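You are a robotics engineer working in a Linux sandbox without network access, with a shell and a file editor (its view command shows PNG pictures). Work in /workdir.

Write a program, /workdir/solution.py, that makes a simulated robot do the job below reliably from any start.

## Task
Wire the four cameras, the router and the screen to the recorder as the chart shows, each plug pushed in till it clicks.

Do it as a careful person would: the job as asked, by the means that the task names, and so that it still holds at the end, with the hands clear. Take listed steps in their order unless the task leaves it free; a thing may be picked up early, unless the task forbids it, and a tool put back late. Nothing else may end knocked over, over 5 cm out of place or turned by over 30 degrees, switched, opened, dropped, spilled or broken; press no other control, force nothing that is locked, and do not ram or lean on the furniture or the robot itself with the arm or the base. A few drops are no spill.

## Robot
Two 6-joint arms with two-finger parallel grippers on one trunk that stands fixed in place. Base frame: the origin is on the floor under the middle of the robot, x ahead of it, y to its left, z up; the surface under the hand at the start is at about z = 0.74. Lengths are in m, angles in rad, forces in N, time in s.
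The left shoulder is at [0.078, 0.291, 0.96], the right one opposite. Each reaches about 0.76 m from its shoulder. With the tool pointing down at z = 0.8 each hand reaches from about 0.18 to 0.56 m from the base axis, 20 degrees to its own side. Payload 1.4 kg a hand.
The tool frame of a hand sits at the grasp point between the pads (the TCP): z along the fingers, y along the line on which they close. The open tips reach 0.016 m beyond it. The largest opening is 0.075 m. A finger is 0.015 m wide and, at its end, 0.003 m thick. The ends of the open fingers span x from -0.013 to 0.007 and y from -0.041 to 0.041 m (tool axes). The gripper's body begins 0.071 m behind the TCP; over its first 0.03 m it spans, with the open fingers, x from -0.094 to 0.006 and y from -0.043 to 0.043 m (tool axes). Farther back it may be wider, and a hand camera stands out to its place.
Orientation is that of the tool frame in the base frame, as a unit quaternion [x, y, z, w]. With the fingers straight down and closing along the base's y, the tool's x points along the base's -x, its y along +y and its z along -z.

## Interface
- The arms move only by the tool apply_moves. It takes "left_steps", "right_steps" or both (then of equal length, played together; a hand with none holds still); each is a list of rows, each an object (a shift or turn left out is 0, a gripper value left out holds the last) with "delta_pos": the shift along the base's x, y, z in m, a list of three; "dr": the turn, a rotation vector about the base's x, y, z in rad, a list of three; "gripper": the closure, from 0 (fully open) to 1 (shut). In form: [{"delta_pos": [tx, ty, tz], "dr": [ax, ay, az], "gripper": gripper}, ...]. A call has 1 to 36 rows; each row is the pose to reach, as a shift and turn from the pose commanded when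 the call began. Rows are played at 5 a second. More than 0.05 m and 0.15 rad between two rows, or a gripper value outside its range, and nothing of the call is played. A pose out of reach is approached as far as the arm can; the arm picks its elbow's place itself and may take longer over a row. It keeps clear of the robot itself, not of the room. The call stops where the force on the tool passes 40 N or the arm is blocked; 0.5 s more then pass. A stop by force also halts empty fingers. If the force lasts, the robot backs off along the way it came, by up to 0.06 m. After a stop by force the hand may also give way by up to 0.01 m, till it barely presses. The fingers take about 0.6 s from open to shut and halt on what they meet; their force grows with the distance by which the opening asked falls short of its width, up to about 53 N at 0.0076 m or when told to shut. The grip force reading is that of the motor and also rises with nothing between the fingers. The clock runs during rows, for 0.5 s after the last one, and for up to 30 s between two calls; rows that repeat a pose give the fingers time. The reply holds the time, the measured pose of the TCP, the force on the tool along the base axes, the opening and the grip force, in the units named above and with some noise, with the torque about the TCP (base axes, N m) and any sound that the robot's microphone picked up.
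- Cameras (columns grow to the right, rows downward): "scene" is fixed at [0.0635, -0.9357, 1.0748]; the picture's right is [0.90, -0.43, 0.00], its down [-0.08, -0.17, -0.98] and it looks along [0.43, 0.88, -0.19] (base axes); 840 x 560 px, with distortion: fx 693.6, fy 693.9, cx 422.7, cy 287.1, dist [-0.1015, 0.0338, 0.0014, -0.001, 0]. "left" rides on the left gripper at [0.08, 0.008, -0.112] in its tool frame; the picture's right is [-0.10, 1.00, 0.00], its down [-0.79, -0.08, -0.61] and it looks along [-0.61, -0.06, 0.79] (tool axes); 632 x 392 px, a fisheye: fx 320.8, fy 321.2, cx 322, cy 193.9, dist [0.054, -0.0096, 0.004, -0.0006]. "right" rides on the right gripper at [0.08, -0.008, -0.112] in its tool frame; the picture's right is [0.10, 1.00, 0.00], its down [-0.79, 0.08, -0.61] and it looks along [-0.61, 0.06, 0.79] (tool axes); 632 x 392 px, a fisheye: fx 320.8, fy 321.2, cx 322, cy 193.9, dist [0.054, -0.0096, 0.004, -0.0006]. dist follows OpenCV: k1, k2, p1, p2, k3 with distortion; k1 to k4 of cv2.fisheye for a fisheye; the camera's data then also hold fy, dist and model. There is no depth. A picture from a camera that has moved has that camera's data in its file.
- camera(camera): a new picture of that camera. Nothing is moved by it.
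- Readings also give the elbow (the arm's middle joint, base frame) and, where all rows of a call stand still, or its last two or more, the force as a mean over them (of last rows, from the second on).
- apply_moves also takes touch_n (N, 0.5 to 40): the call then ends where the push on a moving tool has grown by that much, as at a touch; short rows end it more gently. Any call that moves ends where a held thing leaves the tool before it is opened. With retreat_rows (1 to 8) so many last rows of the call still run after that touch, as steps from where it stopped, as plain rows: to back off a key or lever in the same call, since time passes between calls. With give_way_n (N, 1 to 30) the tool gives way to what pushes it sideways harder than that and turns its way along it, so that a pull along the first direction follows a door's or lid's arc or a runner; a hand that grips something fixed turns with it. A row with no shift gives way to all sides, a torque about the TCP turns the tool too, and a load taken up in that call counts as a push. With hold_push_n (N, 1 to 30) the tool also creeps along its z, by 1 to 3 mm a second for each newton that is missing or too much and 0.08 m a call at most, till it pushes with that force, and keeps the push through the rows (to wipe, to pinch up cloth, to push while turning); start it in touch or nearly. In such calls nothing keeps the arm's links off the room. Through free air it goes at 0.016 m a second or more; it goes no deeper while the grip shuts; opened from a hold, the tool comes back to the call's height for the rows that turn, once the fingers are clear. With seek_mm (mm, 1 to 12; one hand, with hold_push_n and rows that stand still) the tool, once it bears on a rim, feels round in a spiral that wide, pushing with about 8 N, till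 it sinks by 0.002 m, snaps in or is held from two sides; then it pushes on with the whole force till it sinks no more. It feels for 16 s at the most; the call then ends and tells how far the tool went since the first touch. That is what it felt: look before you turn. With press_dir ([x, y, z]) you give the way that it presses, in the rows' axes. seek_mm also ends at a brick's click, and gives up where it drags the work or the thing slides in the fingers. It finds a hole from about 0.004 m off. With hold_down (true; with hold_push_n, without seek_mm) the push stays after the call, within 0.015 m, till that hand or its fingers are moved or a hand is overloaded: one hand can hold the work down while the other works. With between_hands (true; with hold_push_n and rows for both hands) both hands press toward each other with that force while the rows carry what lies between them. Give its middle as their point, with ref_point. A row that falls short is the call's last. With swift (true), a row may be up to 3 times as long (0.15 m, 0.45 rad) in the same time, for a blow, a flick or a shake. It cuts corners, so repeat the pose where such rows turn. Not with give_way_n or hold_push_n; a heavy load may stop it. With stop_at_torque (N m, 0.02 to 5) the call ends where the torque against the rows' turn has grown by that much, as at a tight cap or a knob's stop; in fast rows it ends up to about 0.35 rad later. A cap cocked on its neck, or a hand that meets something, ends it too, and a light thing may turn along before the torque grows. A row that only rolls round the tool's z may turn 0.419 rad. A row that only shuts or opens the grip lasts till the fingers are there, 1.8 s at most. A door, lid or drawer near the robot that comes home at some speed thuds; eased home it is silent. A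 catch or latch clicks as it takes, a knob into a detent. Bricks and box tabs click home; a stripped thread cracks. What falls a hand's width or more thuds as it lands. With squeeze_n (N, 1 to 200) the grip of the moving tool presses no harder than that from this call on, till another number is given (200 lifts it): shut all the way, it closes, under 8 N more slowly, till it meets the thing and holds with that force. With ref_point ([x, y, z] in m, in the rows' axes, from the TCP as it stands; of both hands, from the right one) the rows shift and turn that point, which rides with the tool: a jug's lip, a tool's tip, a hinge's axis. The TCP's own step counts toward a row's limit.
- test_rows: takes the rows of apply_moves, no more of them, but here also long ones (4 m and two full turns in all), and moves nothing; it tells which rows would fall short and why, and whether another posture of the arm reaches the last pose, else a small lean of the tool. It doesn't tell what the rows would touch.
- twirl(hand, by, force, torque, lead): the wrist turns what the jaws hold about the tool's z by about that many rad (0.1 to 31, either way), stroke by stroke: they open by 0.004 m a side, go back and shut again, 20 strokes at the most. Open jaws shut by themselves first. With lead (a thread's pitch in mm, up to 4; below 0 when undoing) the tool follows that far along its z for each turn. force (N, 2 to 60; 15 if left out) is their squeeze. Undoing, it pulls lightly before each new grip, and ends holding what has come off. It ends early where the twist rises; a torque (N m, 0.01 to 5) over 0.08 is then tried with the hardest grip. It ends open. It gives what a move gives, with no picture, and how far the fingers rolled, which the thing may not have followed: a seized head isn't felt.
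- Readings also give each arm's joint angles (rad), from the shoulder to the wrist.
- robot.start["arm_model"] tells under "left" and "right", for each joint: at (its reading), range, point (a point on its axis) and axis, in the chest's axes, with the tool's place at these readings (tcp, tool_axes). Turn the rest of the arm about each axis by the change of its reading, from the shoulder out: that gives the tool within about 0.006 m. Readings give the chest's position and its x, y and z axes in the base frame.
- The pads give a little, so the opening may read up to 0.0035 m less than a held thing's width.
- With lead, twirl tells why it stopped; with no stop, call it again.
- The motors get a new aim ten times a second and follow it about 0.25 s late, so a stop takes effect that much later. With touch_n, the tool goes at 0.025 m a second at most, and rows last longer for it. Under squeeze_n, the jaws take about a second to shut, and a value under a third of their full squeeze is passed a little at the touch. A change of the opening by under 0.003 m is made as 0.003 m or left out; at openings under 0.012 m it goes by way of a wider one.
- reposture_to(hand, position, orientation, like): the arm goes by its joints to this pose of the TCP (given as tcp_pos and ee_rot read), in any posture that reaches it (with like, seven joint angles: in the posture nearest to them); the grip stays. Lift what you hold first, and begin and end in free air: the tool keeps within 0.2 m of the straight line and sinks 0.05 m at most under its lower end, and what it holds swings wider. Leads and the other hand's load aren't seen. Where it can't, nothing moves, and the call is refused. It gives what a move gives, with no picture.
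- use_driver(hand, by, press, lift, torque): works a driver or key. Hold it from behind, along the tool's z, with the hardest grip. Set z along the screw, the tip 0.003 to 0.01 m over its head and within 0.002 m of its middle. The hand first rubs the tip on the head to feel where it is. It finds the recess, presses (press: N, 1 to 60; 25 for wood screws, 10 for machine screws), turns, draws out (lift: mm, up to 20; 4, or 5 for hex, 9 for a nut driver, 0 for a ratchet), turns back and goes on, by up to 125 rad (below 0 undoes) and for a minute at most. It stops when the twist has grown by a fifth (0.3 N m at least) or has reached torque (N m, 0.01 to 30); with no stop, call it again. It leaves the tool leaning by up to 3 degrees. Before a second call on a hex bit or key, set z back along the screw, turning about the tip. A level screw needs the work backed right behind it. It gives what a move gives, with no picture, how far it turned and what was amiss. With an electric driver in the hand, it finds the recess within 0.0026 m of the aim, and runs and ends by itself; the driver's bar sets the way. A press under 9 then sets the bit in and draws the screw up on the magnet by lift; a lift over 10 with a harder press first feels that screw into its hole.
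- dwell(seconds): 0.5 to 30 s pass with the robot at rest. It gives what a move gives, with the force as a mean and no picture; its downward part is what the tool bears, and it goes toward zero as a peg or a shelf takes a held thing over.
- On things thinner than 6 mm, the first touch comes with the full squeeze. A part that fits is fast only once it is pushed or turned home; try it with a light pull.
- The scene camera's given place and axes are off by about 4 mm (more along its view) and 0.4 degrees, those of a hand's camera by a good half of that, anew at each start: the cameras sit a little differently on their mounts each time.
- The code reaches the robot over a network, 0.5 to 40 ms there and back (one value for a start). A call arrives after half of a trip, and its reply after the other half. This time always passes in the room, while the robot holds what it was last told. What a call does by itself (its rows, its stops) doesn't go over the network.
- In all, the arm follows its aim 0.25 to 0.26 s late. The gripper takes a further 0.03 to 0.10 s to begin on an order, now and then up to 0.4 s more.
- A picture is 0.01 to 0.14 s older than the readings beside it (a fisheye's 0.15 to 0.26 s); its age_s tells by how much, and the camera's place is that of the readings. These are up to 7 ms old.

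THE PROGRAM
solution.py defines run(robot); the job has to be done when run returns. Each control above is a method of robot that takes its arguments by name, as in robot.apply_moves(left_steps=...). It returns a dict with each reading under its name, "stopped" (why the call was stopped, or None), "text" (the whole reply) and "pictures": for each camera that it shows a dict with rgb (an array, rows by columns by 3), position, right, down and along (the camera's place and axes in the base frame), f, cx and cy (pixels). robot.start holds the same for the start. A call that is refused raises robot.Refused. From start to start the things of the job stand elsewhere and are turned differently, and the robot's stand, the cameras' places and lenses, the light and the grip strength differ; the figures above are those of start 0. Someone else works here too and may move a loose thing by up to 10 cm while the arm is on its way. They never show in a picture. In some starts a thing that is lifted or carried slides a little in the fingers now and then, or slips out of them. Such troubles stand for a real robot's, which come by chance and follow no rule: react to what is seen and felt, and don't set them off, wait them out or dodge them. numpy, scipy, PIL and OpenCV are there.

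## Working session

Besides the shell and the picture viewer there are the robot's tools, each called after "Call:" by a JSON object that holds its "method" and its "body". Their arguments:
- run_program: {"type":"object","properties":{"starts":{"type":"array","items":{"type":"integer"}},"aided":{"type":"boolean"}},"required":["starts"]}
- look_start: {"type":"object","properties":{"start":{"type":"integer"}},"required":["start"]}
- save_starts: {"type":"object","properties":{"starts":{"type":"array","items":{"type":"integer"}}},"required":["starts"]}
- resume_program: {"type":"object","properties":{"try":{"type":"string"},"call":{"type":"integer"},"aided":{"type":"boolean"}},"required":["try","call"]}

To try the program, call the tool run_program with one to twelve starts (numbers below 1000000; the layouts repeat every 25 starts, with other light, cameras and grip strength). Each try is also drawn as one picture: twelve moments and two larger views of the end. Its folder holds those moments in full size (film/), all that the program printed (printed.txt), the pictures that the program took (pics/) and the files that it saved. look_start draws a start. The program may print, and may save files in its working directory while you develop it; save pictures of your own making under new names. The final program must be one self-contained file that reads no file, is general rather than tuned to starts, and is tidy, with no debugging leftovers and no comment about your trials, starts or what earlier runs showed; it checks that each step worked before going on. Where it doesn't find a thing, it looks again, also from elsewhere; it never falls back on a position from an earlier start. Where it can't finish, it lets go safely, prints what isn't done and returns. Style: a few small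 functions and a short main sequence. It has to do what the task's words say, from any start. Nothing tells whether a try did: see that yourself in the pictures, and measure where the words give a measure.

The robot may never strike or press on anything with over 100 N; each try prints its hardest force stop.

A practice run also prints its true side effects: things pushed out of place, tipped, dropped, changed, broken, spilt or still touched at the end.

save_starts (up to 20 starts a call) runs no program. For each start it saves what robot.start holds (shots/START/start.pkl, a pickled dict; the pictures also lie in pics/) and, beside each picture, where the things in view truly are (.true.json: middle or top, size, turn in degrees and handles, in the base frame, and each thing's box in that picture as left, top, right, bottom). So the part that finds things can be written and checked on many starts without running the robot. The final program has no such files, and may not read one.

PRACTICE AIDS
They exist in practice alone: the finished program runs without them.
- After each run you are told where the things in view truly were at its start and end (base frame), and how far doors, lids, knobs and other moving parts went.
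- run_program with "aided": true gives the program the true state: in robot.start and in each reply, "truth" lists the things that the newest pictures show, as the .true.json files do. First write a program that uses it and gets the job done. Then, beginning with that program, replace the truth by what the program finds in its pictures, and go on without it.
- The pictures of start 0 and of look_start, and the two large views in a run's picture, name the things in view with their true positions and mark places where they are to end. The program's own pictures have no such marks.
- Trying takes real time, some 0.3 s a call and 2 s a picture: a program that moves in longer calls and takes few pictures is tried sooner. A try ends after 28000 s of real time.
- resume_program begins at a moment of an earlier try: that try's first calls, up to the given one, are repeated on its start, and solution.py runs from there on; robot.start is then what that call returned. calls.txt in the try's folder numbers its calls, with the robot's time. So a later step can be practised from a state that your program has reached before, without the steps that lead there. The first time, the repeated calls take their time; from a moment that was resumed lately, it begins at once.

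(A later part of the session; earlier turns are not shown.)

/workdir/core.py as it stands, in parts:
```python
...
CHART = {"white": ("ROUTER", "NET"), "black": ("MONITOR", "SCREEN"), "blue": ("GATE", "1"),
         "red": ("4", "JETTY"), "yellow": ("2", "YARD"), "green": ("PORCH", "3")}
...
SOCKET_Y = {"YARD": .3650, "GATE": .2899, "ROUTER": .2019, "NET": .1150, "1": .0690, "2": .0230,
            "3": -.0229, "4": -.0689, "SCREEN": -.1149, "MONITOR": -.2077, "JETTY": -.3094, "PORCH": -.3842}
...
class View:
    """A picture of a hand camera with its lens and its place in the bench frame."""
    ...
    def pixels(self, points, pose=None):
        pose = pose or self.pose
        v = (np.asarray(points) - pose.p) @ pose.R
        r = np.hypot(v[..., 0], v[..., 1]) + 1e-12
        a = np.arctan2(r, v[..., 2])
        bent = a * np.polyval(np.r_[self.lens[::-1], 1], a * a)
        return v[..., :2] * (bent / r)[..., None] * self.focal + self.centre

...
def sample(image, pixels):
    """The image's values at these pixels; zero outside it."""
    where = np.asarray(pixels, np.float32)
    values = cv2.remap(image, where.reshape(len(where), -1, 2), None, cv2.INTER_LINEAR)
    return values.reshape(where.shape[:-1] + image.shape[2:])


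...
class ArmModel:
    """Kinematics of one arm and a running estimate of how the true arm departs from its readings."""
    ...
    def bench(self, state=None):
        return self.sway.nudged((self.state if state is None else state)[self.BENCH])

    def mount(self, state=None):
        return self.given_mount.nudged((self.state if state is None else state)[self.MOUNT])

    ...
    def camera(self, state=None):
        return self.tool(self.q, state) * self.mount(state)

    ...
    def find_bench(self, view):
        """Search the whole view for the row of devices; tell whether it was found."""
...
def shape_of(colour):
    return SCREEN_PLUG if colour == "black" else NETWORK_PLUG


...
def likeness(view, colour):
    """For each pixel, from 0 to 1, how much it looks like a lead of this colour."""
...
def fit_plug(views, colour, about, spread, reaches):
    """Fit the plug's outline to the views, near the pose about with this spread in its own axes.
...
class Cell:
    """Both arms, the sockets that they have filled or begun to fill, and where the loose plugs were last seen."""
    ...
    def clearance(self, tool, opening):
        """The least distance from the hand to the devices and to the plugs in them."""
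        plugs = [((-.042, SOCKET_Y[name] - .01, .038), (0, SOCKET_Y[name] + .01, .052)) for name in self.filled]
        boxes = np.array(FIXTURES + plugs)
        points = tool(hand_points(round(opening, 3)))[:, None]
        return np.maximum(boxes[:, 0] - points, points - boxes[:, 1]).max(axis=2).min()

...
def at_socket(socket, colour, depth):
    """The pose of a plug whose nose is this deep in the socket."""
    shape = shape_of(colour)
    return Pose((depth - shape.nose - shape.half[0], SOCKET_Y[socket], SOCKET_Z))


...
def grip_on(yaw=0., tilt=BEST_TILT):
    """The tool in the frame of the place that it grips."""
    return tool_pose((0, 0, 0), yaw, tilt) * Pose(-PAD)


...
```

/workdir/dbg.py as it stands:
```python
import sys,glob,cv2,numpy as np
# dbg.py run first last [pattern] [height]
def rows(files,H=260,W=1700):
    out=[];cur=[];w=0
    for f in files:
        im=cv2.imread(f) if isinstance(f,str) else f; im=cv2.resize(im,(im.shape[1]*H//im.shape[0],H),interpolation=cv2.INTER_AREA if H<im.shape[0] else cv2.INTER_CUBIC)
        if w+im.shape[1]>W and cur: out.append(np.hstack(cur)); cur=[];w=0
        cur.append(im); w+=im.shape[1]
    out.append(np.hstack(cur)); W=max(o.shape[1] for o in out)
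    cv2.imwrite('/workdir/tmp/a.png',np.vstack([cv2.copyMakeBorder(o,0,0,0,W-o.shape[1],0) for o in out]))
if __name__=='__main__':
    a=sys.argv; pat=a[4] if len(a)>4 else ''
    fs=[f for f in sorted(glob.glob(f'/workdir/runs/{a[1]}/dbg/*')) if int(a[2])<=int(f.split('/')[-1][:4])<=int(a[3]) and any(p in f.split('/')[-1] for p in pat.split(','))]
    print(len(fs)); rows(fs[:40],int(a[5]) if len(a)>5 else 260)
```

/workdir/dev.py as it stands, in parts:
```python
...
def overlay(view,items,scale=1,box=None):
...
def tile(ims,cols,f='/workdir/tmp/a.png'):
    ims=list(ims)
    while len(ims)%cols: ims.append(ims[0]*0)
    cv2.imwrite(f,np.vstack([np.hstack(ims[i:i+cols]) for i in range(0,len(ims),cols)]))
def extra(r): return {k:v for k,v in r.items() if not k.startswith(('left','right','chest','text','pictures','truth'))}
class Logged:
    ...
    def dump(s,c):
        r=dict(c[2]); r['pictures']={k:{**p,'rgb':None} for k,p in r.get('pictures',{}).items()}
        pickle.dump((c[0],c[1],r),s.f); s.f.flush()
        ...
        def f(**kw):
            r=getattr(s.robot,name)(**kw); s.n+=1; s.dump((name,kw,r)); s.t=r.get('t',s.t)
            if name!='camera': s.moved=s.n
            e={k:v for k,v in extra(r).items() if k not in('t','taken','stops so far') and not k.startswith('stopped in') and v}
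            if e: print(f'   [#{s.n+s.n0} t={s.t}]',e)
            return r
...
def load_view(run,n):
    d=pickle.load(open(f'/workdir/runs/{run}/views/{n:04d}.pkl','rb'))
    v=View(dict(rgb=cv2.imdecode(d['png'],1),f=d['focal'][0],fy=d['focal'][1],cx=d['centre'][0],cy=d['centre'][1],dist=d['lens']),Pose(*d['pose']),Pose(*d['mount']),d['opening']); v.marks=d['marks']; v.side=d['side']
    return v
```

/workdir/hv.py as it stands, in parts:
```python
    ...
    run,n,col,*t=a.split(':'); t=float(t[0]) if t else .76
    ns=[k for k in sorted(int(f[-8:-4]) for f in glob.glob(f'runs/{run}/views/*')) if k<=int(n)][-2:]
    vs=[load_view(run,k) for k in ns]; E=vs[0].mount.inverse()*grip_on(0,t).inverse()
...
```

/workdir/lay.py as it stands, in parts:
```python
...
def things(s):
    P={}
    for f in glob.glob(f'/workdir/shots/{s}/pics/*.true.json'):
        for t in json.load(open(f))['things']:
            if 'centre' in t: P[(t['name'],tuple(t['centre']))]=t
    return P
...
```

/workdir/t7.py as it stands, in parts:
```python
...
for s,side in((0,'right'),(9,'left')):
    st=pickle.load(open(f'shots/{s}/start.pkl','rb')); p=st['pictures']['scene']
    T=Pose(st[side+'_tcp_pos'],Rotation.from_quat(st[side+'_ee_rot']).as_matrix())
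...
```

```bash
cd /workdir && grep -n -E "=====" runs/016_start8/out.txt | sed -n 1,5p; awk '/=====.*NET/,/PLUGGED/' runs/016_start8/out.txt | grep -v -E 'trace error|spot|grasp' | sed 's/  */ /g' | cut -c1-150;  awk "/=====.*'2'/,/PLUGGED/" runs/016_start2/out.txt | grep -v -E 'trace error|spot|grasp' | sed 's/  */ /g' | cut -c1-150; grep -h 'press True' runs/016*/out.txt | sed 's/.*True \[ */ /' | awk '{print int($1)}' | sort -n | uniq -c | tr '\n' ';'
```

```text
40:[  20   43.4] ===== 0 ('white', 'ROUTER') {} resume at 20
68:[  51  104.7] ===== 1 ('white', 'NET') {} resume at 50
107:[  92  163.9] ===== 2 ('black', 'MONITOR') {} resume at 91
142:[ 130  220.7] ===== 3 ('black', 'SCREEN') {} resume at 129
231:[ 218  339.6] ===== 4 ('yellow', '2') {} resume at 217
[ 51 104.7] ===== 1 ('white', 'NET') {} resume at 50
[ 57 117.4] refined [-82.1 80. 3.7] ypr[-109.4 -2.1 -1.1] 0.69 marks 4
[ 61 124.3] shut 0.0148 60.0 pad [0.5 0. 4.2] tilt 0.50 tipz 37.2
[ 65 128.0] measure 0.45 [ 1.8 -0.4 3.5] [-0.2 -2.9 0.3] pad [-1.1 0.3 0.7] tilt 0.45
[ 69 136.2] felt -3.4
[ 71 138.9] slip [-0.7 -0.4 -1. ] marks 13 nose [ -3.9 114. 47.3]
[ 73 141.6] slip [-0.7 0. -1. ] marks 13 nose [ -4.8 114.3 45.7]
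[ 75 144.4] slip [-0.7 -0.4 -1. ] marks 13 nose [ -3.9 114.9 45.3]
[ 76 147.6] enter True (0, 0.001) [1.7 0.8 2.4] [-4.9, 1.9, 2.5]
[ 77 147.6] slip [-0.9 -0.4 -1.2] marks 14 nose [ 1.6 114.9 47. ]
[ 78 149.2] push 6 nose [ 4.3 117.5 46.4] ang [ 0.1 -0.4 0.5] [-4.9, 0.0, 0.7]
[ 79 149.2] slip [-0. 0. -0.] marks 14 nose [ 3.2 114.8 47.1]
[ 80 150.8] push 10 nose [ 5.4 115.1 45.6] ang [-0.3 0.1 0.2] [-7.3, -1.9, -1.5]
[ 81 150.8] slip [-0. 0. -0.] marks 13 nose [ 6.2 114.7 45.7]
[ 82 152.3] push 13 nose [ 5.7 114.5 45.6] ang [-0.2 0.4 -0.2] [-16.1, 3.0, 0.1]
[ 83 152.3] slip [-0. 0. -0.] marks 13 nose [ 6.7 114.8 45.2]
[ 84 153.9] push 16 nose [ 9.7 115. 45.3] ang [-0.3 -0. 0.1] [-19.0, 2.7, 0.3]
[ 85 153.9] slip [0.2 0. 0.3] marks 13 nose [ 9.5 114.7 45.1]
[ 86 156.6] push 16 nose [ 10.1 115.8 44.7] ang [0.2 0.3 0.3] [-27.1, 7.9, 0.5]
[ 87 156.6] slip [-0.2 0. -0.3] marks 13 nose [ 10.4 115. 45.1]
 [#88 t=159.3] {'heard': 'snap'}
[ 88 159.3] push 19 nose [ 9.3 114.8 45.2] ang [ 0.3 -0. 0.3] [-29.0, 8.5, 2.0]
[ 89 160.8] push 0 nose [ 12. 115.2 43.8] ang [-0.2 0.5 0.1] [-2.5, 1.9, 0.2]
[ 89 160.8] press True [12. 0.2 -1.2]
[ 92 163.9] PLUGGED NET
[ 310 499.5] ===== 4 ('yellow', '2') {} resume at 309
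[ 322 514.4] travel failed right [-230. -300. 140.] ypr[180. 17.2 180. ]
[ 328 524.2] travel failed right [-290. -300. 154.] ypr[180. 17.2 180. ]
[ 338 546.4] refined [-146.7 -126.9 5.5] ypr[74.1 -0.7 -0.2] 0.46 marks 9
[ 339 548.7] off [ -1. -24. -7. -42. -57. 17.] [-2.0, -0.5, 9.0] tcp [-136.6 -123.3 28.8]
[ 342 553.1] shut 0.0151 55.4 pad [ 2.4 -0. 2.8] tilt 0.76 tipz 42.1
[ 346 557.1] measure 0.67 [0.5 1.3 1.2] [-0.1 1.6 0.5] pad [ 1.9 -1.3 1.6] tilt 0.79
[ 350 564.4] felt -1.6
[ 352 567.1] slip [-0.1 0. -0.3] marks 10 nose [-5.2 22.6 44.7]
[ 354 569.8] slip [-0.1 0. -0.3] marks 10 nose [-4.6 23.9 46.2]
[ 356 572.5] slip [-0.1 0. -0.3] marks 10 nose [-4.3 21.5 45. ]
[ 358 575.2] slip [-0.1 0. -0.3] marks 10 nose [-3.6 23.7 46. ]
[ 359 578.3] enter True (0, 0.001) [3.9 1.1 0.6] [-6.9, -3.8, 2.4]
[ 360 578.3] slip [-0.1 0. -0.3] marks 11 nose [ 4.4 23.8 45. ]
[ 361 579.8] push 6 nose [ 6.1 23.7 45.5] ang [ 0.2 -0.1 0.1] [-5.3, 0.0, 0.6]
[ 362 579.8] slip [-0. 0. -0.] marks 10 nose [ 6.2 23.7 45. ]
[ 363 581.3] push 10 nose [ 7.7 22.5 44.3] ang [-0.3 -0.3 0.1] [-13.0, -1.0, 1.4]
[ 364 581.3] slip [-0. 0. -0.] marks 11 nose [ 8.1 23.7 45. ]
 [#365 t=582.7] {'heard': 'snap'}
[ 365 582.7] push 13 nose [11.4 23.6 45.3] ang [-0.2 -0.4 -0.2] [-14.0, -2.9, -0.5]
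[ 366 584.2] push 0 nose [14.1 23.2 44.6] ang [ 0.3 0.1 -0.3] [-1.1, -0.5, 0.0]
[ 366 584.2] press True [14.1 0.2 -0.4]
[ 369 587.3] PLUGGED 2
      4 9;     10 10;     10 11;      5 12;     16 13;     54 14;     29 15;
```

View /workdir/runs/016_start10/film.png

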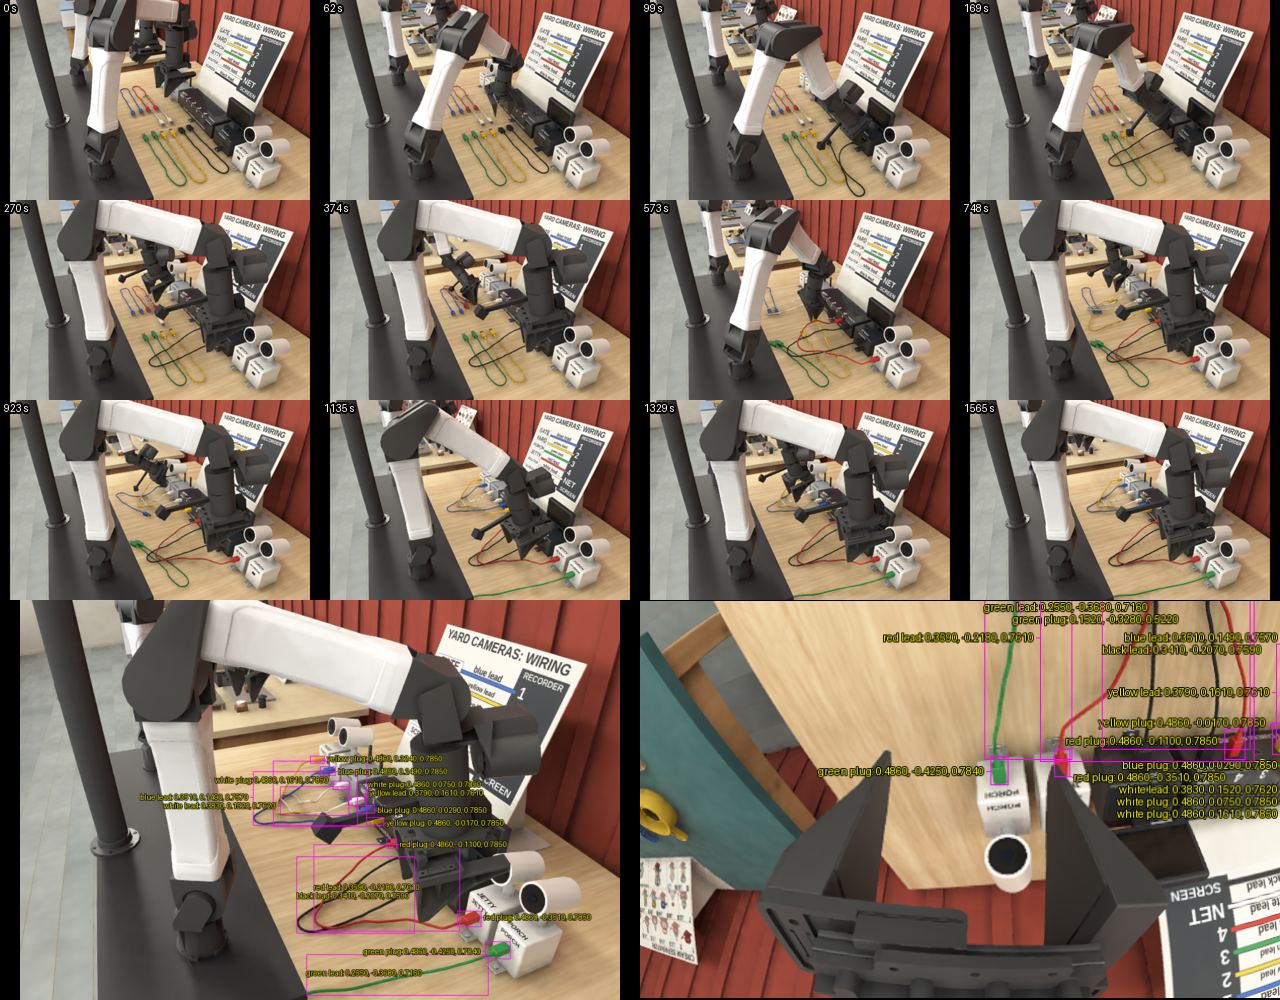

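```bash
cd /workdir && cat > tv.py <<'EOF'
# tv.py run n... : hand views (nearest at or before n), upright, small
from dev import *
from dbg import rows
import glob
run=sys.argv[1]; ns=sorted(int(f[-8:-4]) for f in glob.glob(f'runs/{run}/views/*')); ims=[]
want=[]
for a in sys.argv[2:]:
    if '-' in a: lo,hi=map(int,a.split('-')); want+=[k for k in ns if lo<=k<=hi]
    else: want.append(max(k for k in ns if k<=int(a)))
for n in want:
    v=load_view(run,n); im=overlay(v,[]); cv2.putText(im,f'{n} {v.side[0]}',(3,24),0,.9,(0,255,0),2); ims.append(im[60:] if 0 else im)
rows(ims,210 if len(ims)>12 else 260 if len(ims)>6 else 350)
EOF
python3 tv.py 016_start1 323-470
```

```text
(no output)
```

View /workdir/tmp/a.png

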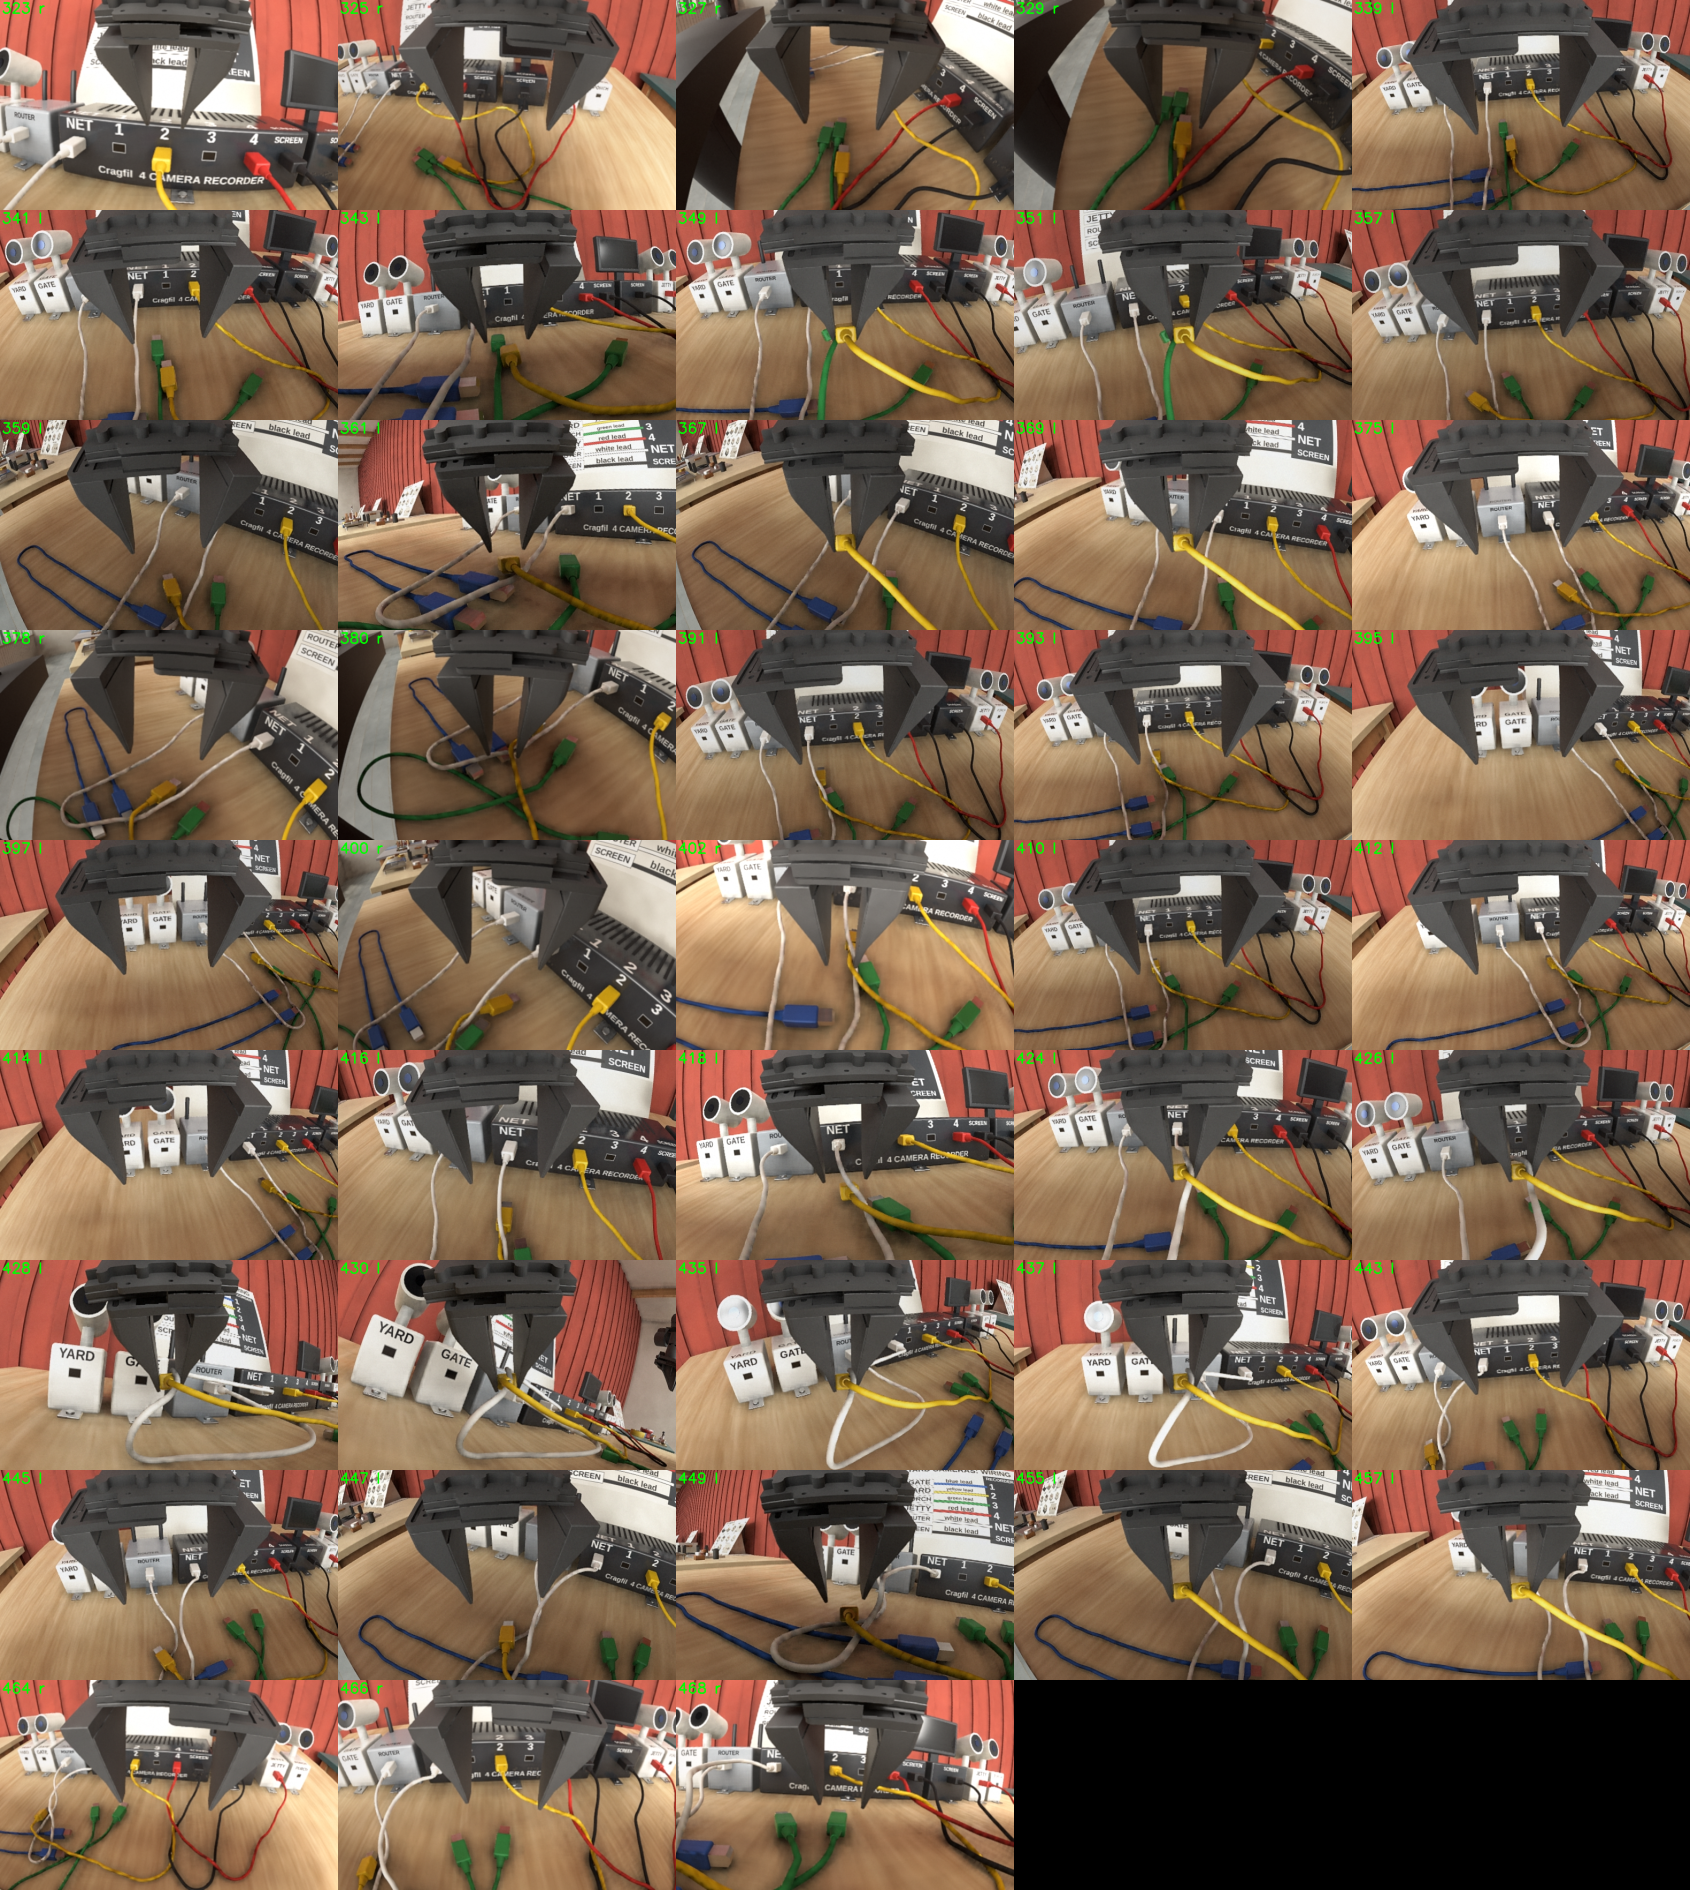

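```bash
cd /workdir && cat lay.py; python3 lay.py | head -30 | cut -c1-250
```

```text
import json,glob
def things(s):
    P={}
    for f in glob.glob(f'/workdir/shots/{s}/pics/*.true.json'):
        for t in json.load(open(f))['things']:
            if 'centre' in t: P[(t['name'],tuple(t['centre']))]=t
    return P
if __name__=='__main__':
  for s in range(25):
    P=things(s); g=lambda c:sorted((round(p[0]*1000),round(p[1]*1000)) for n,p in P if c+' plug' in n)
    print(s,'rec',[p[:2] for n,p in P if 'recorder' in n][:1],'b',g('blue')[:1],'g',g('green')[:1],'r',g('red')[:1],'y',g('yellow')[:1],'w',g('white')[-1:])
0 rec [] b [(290, 68)] g [(288, -61)] r [(375, 3)] y [(384, -92)] w [(493, 36)]
1 rec [] b [(262, 26)] g [(292, -142)] r [(325, -40)] y [(328, -235)] w [(468, -16)]
2 rec [] b [(188, 23)] g [(203, -104)] r [(280, 33)] y [(290, -163)] w [(401, 91)]
3 rec [] b [(285, -97)] g [(296, -305)] r [(369, -125)] y [(384, -244)] w [(514, -89)]
4 rec [] b [(254, 35)] g [(245, -147)] r [(334, -36)] y [(332, -157)] w [(461, -23)]
5 rec [] b [(273, -24)] g [(288, -227)] r [(477, 53)] y [(384, -144)] w [(504, -43)]
6 rec [] b [(293, -94)] g [(272, -234)] r [(338, -162)] y [(384, -244)] w [(483, -131)]
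7 rec [] b [(327, 102)] g [(283, -145)] r [(349, 4)] y [(385, -67)] w [(502, 21)]
8 rec [] b [(260, -117)] g [(256, -229)] r [(338, -6)] y [(340, -285)] w [(456, -117)]
9 rec [] b [(304, 50)] g [(306, -151)] r [(384, 16)] y [(384, -93)] w [(511, -15)]
10 rec [] b [(266, 111)] g [(260, -81)] r [(341, 113)] y [(334, -94)] w [(400, -9)]
11 rec [] b [(268, 54)] g [(228, -77)] r [(315, -60)] y [(334, -144)] w [(432, -32)]
12 rec [] b [(270, 171)] g [(239, -101)] r [(326, 63)] y [(334, -44)] w [(459, 71)]
13 rec [] b [(296, 63)] g [(302, -146)] r [(377, -8)] y [(385, -99)] w [(505, 64)]
14 rec [] b [(304, -33)] g [(266, -131)] r [(383, -11)] y [(384, -144)] w [(507, 52)]
15 rec [] b [(278, -48)] g [(290, -232)] r [(387, 56)] y [(384, -145)] w [(481, -55)]
16 rec [] b [(302, -90)] g [(366, -184)] r [(373, -10)] y [(482, -274)] w [(438, -113)]
17 rec [] b [(264, -18)] g [(255, -183)] r [(345, -11)] y [(334, -176)] w [(464, -15)]
18 rec [] b [(292, 5)] g [(300, -116)] r [(370, 93)] y [(384, -94)] w [(471, -10)]
19 rec [] b [(311, -36)] g [(312, -161)] r [(395, -28)] y [(375, -277)] w [(519, -34)]
20 rec [] b [(211, -132)] g [(254, -195)] r [(333, -113)] y [(341, -257)] w [(464, -131)]
21 rec [] b [(300, -36)] g [(261, -124)] r [(377, 19)] y [(382, -179)] w [(501, 15)]
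22 rec [] b [(284, 90)] g [(303, -80)] r [(386, 101)] y [(384, -179)] w [(500, 24)]
23 rec [] b [(275, 66)] g [(330, -24)] r [(376, 98)] y [(383, -123)] w [(506, 88)]
24 rec [] b [(176, 5)] g [(213, -209)] r [(286, 56)] y [(284, -144)] w [(414, 43)]
```

```bash
cd /workdir && python3 - <<'EOF'
import json,glob
P={}
for f in glob.glob('shots/0/pics/*.true.json'):
    for t in json.load(open(f))['things']: P.setdefault(t['name'],t)
for n,t in P.items(): print(n,{k:v for k,v in t.items() if k not in('name','box')})
EOF
```

```text
blue lead {'centre': [0.384, 0.187, 0.744], 'corners': [[0.332, 0.073, 0.747], [0.461, 0.267, 0.742], [0.432, 0.288, 0.742], [0.301, 0.09, 0.746]], 'top_z': 0.747}
blue plug {'centre': [0.29, 0.068, 0.746], 'size': [0.016, 0.013, 0.053], 'yaw': 152.0, 'tilt': 90, 'foot_top_z': [0.74, 0.753]}
yellow lead {'centre': [0.401, -0.243, 0.743], 'corners': [[0.387, -0.35, 0.742], [0.418, -0.351, 0.742], [0.423, -0.119, 0.746], [0.384, -0.116, 0.746]], 'top_z': 0.746}
yellow plug {'centre': [0.384, -0.092, 0.746], 'size': [0.016, 0.013, 0.053], 'yaw': 0.0, 'tilt': 90, 'foot_top_z': [0.74, 0.753]}
green lead {'centre': [0.215, -0.191, 0.73], 'corners': [[0.17, -0.284, 0.704], [0.304, -0.104, 0.746], [0.273, -0.08, 0.747], [0.144, -0.268, 0.697]], 'top_z': 0.747}
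green plug {'centre': [0.288, -0.061, 0.747], 'size': [0.016, 0.013, 0.053], 'yaw': -37.0, 'tilt': 89, 'foot_top_z': [0.74, 0.754]}
red lead {'centre': [0.4, 0.15, 0.745], 'corners': [[0.414, 0.023, 0.746], [0.418, 0.263, 0.748], [0.392, 0.263, 0.748], [0.376, 0.027, 0.746]], 'top_z': 0.748}
red plug {'centre': [0.375, 0.003, 0.746], 'size': [0.016, 0.013, 0.053], 'yaw': 179.0, 'tilt': 90, 'foot_top_z': [0.74, 0.753]}
white lead {'centre': [0.503, 0.187, 0.744], 'corners': [[0.501, 0.06, 0.746], [0.54, 0.285, 0.744], [0.495, 0.293, 0.742], [0.462, 0.072, 0.746]], 'top_z': 0.746}
white plug {'centre': [0.455, 0.048, 0.746], 'size': [0.016, 0.013, 0.053], 'yaw': 163.0, 'tilt': 90, 'foot_top_z': [0.74, 0.753]}
black lead {'centre': [0.462, -0.288, 0.744], 'corners': [[0.455, -0.398, 0.743], [0.507, -0.169, 0.747], [0.469, -0.163, 0.746], [0.427, -0.394, 0.745]], 'top_z': 0.747}
```

```bash
cd /workdir && cat > t22.py <<'EOF'
from dev import *
from lay import things
C=dict(blue=(255,80,0),green=(0,160,0),red=(0,0,230),yellow=(0,190,230),white=(170,170,170),black=(0,0,0))
ims=[]; out={}
for s in range(25):
    st=pickle.load(open(f'shots/{s}/start.pkl','rb')); b=[]
    for side in ('left','right'):
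        m=ArmModel(st,side); v=View(st['pictures'][side],m.camera(),m.mount(),.075)
        if m.find_bench(v): b.append(m.bench().p[:2])
    P=things(s)
    if not b: print(s,'none'); continue
    b=np.mean(b,0); b[0]=round(b[0]/.05)*.05; out[s]=b
    im=np.full((170,340,3),255,np.uint8); f=lambda p:(int(170-(p[1])*380),int(8-(p[0])*380))
    cv2.line(im,f((.18-b[0],-1)),f((.18-b[0],1)),(200,200,255)); cv2.circle(im,f((.18-b[0],-b[1])),3,(0,0,255))
    for c,ss in CHART.items():
        for n in ss: cv2.line(im,f((0,SOCKET_Y[n])),f((.02,SOCKET_Y[n])),C[c],4)
    for (n,p),t in P.items():
        c=n.split()[0]
        if 'lead' in n and 'corners' in t: cv2.polylines(im,[np.array([f(np.array(k[:2])-b) for k in t['corners']])],1,C[c])
        if 'plug' in n and 'yaw' in t:
            a=np.radians(t['yaw']+90); d=.024*np.array([np.cos(a),np.sin(a)]); cv2.line(im,f(p[:2]-b-d),f(p[:2]-b+d),C[c],5)
    cv2.putText(im,f'{s} {b[0]:.2f} {b[1]:.2f}',(3,165),0,.45,0); ims.append(cv2.copyMakeBorder(im,1,1,1,1,0))
tile(ims,5); pickle.dump(out,open('tmp/benches.pkl','wb'))
EOF
time python3 t22.py
```

```text
real	2m16.491s
user	1m56.945s
sys	0m17.862s
```

View /workdir/tmp/a.png

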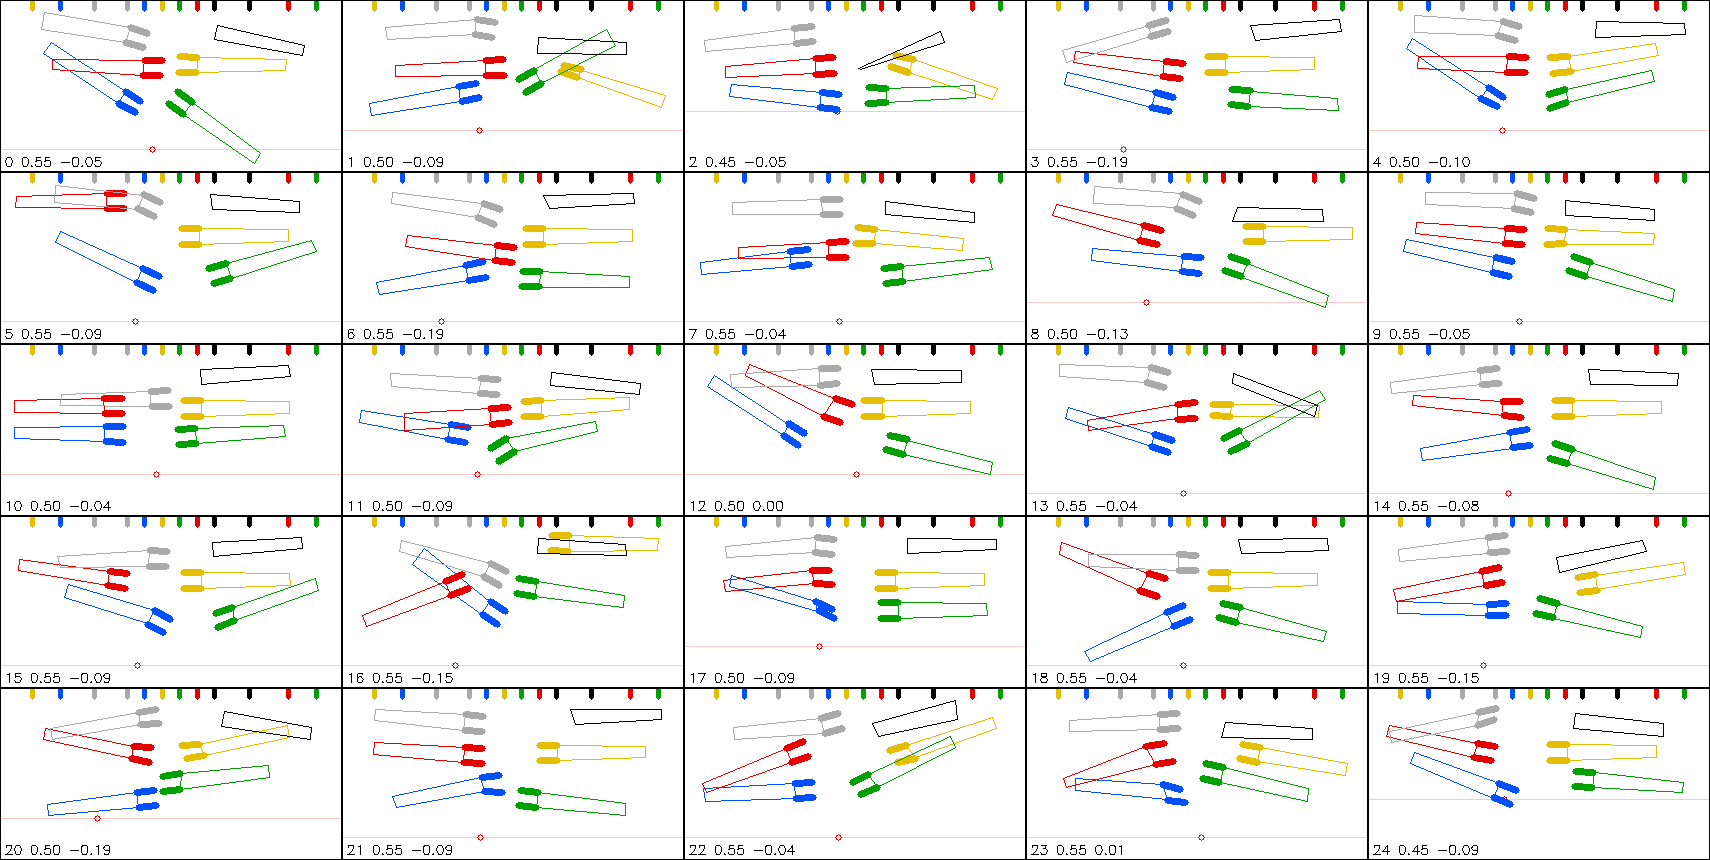

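```bash
cd /workdir && cat > t23.py <<'EOF'
from dev import *
class C: filled=set()
for s in SOCKET_Y:
    col=[c for c in CHART if s in CHART[c]][0]
    print('%8s'%s,[int(1000*Cell.clearance(C,at_socket(s,col,shape_of(col).nose)*grip_on(0,t),.026)) for t in (.3,.4,.5,.55,.6,.65,.7,.76,.85,.95,1.05)])
def top(v,f):
    x,y=np.meshgrid(np.arange(.0,-.36,-.002),np.arange(.42,-.42,-.002),indexing='ij'); px=v.pixels(np.dstack([x,y,0*x+.003]))
    ok=sample(v.clear,px)>.5; im=sample(f,px); im=im if im.ndim==3 else np.dstack([im*255]*3); im=im.astype(np.uint8); im[~ok]=(90,60,60); return im
ims=[]
for r,n in (('016_start1',339),('016_start1',375),('016_start10',423),('016_start12',600),('016_start4',640)):
    import glob
    n=max(k for k in (int(f[-8:-4]) for f in glob.glob(f'runs/{r}/views/*')) if k<=n)
    v=load_view(r,n); ims+=[top(v,v.rgb[:,:,::-1].copy()),top(v,np.max([likeness(v,c) for c in CHART],axis=0))]
    u=np.clip((v.shades-2.3)*75,0,255).astype(np.uint8); d=(u.astype(np.float32)-cv2.medianBlur(u,41))/75
    ch=np.linalg.norm(d-d.mean(2,keepdims=True),axis=2); ims.append(top(v,np.clip((ch-.04)/.05,0,1)))
tile(ims,3)
EOF
python3 t23.py
```

```text
    YARD [-27, -21, -16, -13, -10, -5, 0, 7, 8, 8, 8]
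    GATE [-27, -21, -16, -13, -10, -5, 0, 7, 8, 8, 8]
  ROUTER [0, 2, 5, 6, 7, 8, 8, 8, 8, 8, 8]
     NET [0, 2, 5, 6, 7, 8, 8, 8, 8, 8, 8]
       1 [0, 2, 5, 6, 7, 8, 8, 8, 8, 8, 8]
       2 [0, 2, 5, 6, 7, 8, 8, 8, 8, 8, 8]
       3 [0, 2, 5, 6, 7, 8, 8, 8, 8, 8, 8]
       4 [0, 2, 5, 6, 7, 8, 8, 8, 8, 8, 8]
  SCREEN [-8, 1, 5, 6, 7, 8, 8, 8, 8, 8, 8]
 MONITOR [-10, -1, 5, 6, 7, 8, 8, 8, 8, 8, 8]
   JETTY [-27, -21, -16, -13, -10, -5, 0, 7, 8, 8, 8]
   PORCH [-27, -21, -16, -13, -10, -5, 0, 7, 8, 8, 8]
```

View /workdir/tmp/a.png

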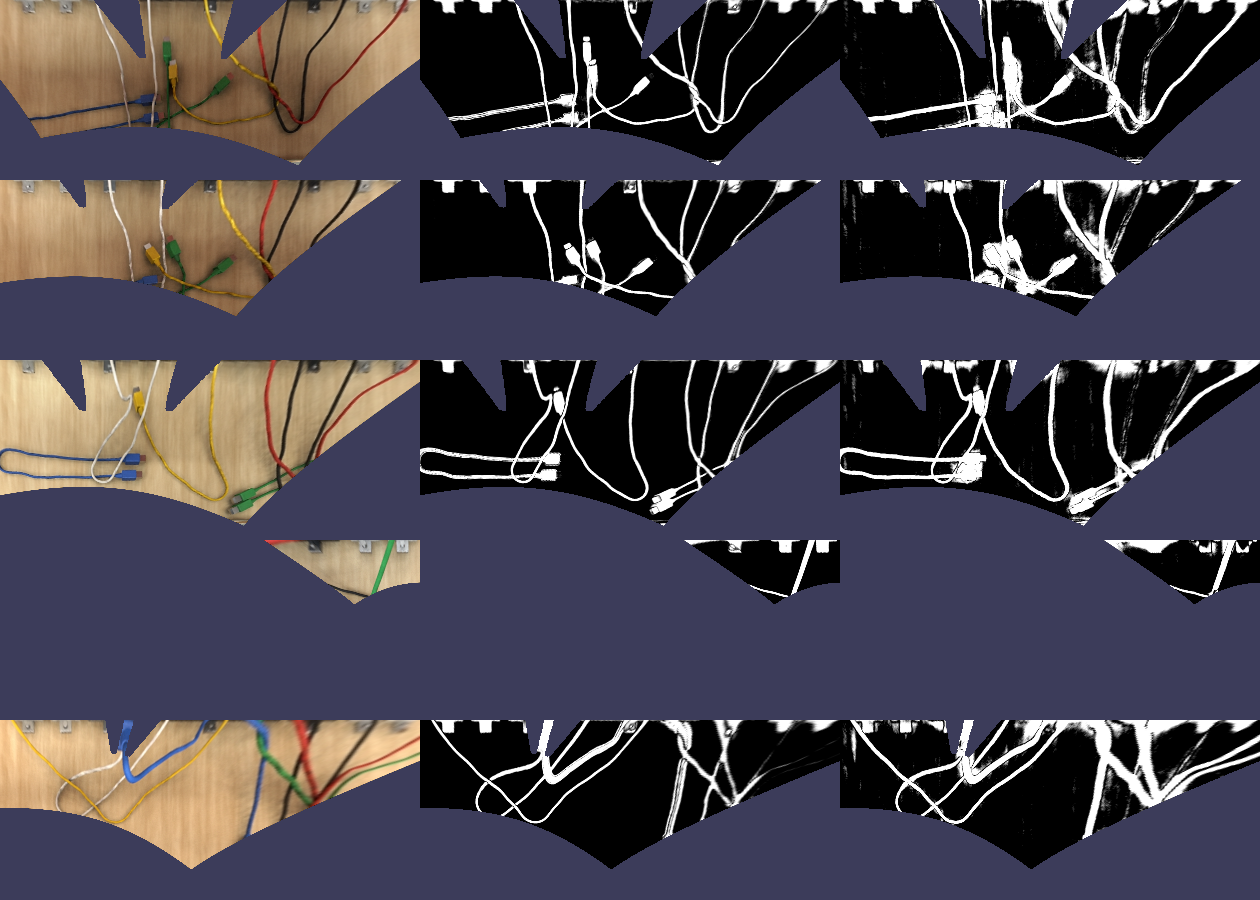

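```bash
cd /workdir && cat > t24.py <<'EOF'
from dev import *
import glob,re
for s in sys.argv[2:]:
    run=f'{sys.argv[1]}_start{s}'; n=[int(l[1:5]) for l in open(f'runs/{run}/out.txt') if '] empty' in l][-1]
    ns=[k for k in sorted(int(f[-8:-4]) for f in glob.glob(f'runs/{run}/views/*')) if k<=n][-6:]
    vs=[load_view(run,k) for k in ns]; o=[]
    for so in SOCKET_Y:
        col=[c for c in CHART if so in CHART[c]][0]; P=at_socket(so,col,shape_of(col).nose)
        use=[v for v in vs if len(v.marks)>3 and abs(v.pose.p[1]-P.p[1])<.26]
        Q,f=fit_plug(use,col,P,(.003,.0005,.0005,.02,.02,.02),(3,2,2))
        o.append('%4.1f/%d'%(1000*(Q.p[0]-P.p[0]),10*f))
    print('%2s'%s,*o)
EOF
echo "   YARD   GATE   ROUTER NET    1      2      3      4      SCREEN MONITR JETTY  PORCH"; python3 t24.py 016 0 1 2 3 4 5 8 10 12 16 20 24
```

```text
   YARD   GATE   ROUTER NET    1      2      3      4      SCREEN MONITR JETTY  PORCH
 0  1.4/9 -0.1/9  0.0/0 -0.1/8 -0.2/8 -0.5/9  0.2/7 -0.0/9 -0.5/0  0.0/0 -0.1/9  0.5/9
 1  0.0/0  0.0/0  0.0/0 -0.8/9  0.0/8 -0.2/8  0.2/8  0.1/8  0.4/4  1.0/4  0.2/8  0.4/9
 2  1.0/9  0.0/0  0.0/0 -0.3/8  0.0/0 -1.9/8  0.1/8  0.1/9 -1.3/0  0.0/0  0.0/0  0.0/0
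 3  0.0/0 -0.7/9  0.0/0 -0.2/6 -0.1/8  0.2/8  0.3/8 -0.3/8 -0.0/5  0.0/0 -0.1/8  0.6/9
 4  1.5/9  0.0/0  0.0/0 -0.2/8  0.0/0 -0.2/7 -0.1/7 -0.1/9 -0.3/0  0.0/0 -0.5/8  0.3/9
 5  0.7/8  0.2/9  0.0/0 -0.1/8 -0.2/7  0.1/8  0.1/8  0.0/9 -0.1/0  1.4/0  0.1/9  0.3/9
 8  1.5/9  0.1/9  0.0/0 -1.9/8 -0.0/8  0.0/8  0.2/8  0.1/9 -1.9/0  0.0/0  0.2/9  0.1/9
10  1.4/8 -1.0/9  0.0/0 -0.5/9 -0.1/8 -0.1/8  0.0/0 -0.3/8 -0.5/0  0.0/0  0.0/9  0.1/9
12  0.7/8  0.3/9  0.0/0 -0.1/8  0.0/0 -0.2/9 -0.0/8  0.1/9  0.5/1  2.2/1  0.0/8  0.4/9
16  0.0/0  0.2/9  0.0/0 -0.4/8  0.0/0 -0.9/8 -0.6/8  0.1/9 -0.9/0  0.0/0  0.2/9  0.4/9
20  1.9/9 -0.5/9  0.0/0 -0.2/8  0.0/0 -0.1/9  0.1/8  0.1/9 -0.1/0  0.0/0  0.2/9  0.5/9
24  0.4/8  0.0/0  0.0/0 -0.2/8  0.0/0 -0.2/9  0.0/0 -0.2/8 -0.5/0 -0.2/0 -0.4/7  0.8/9
```

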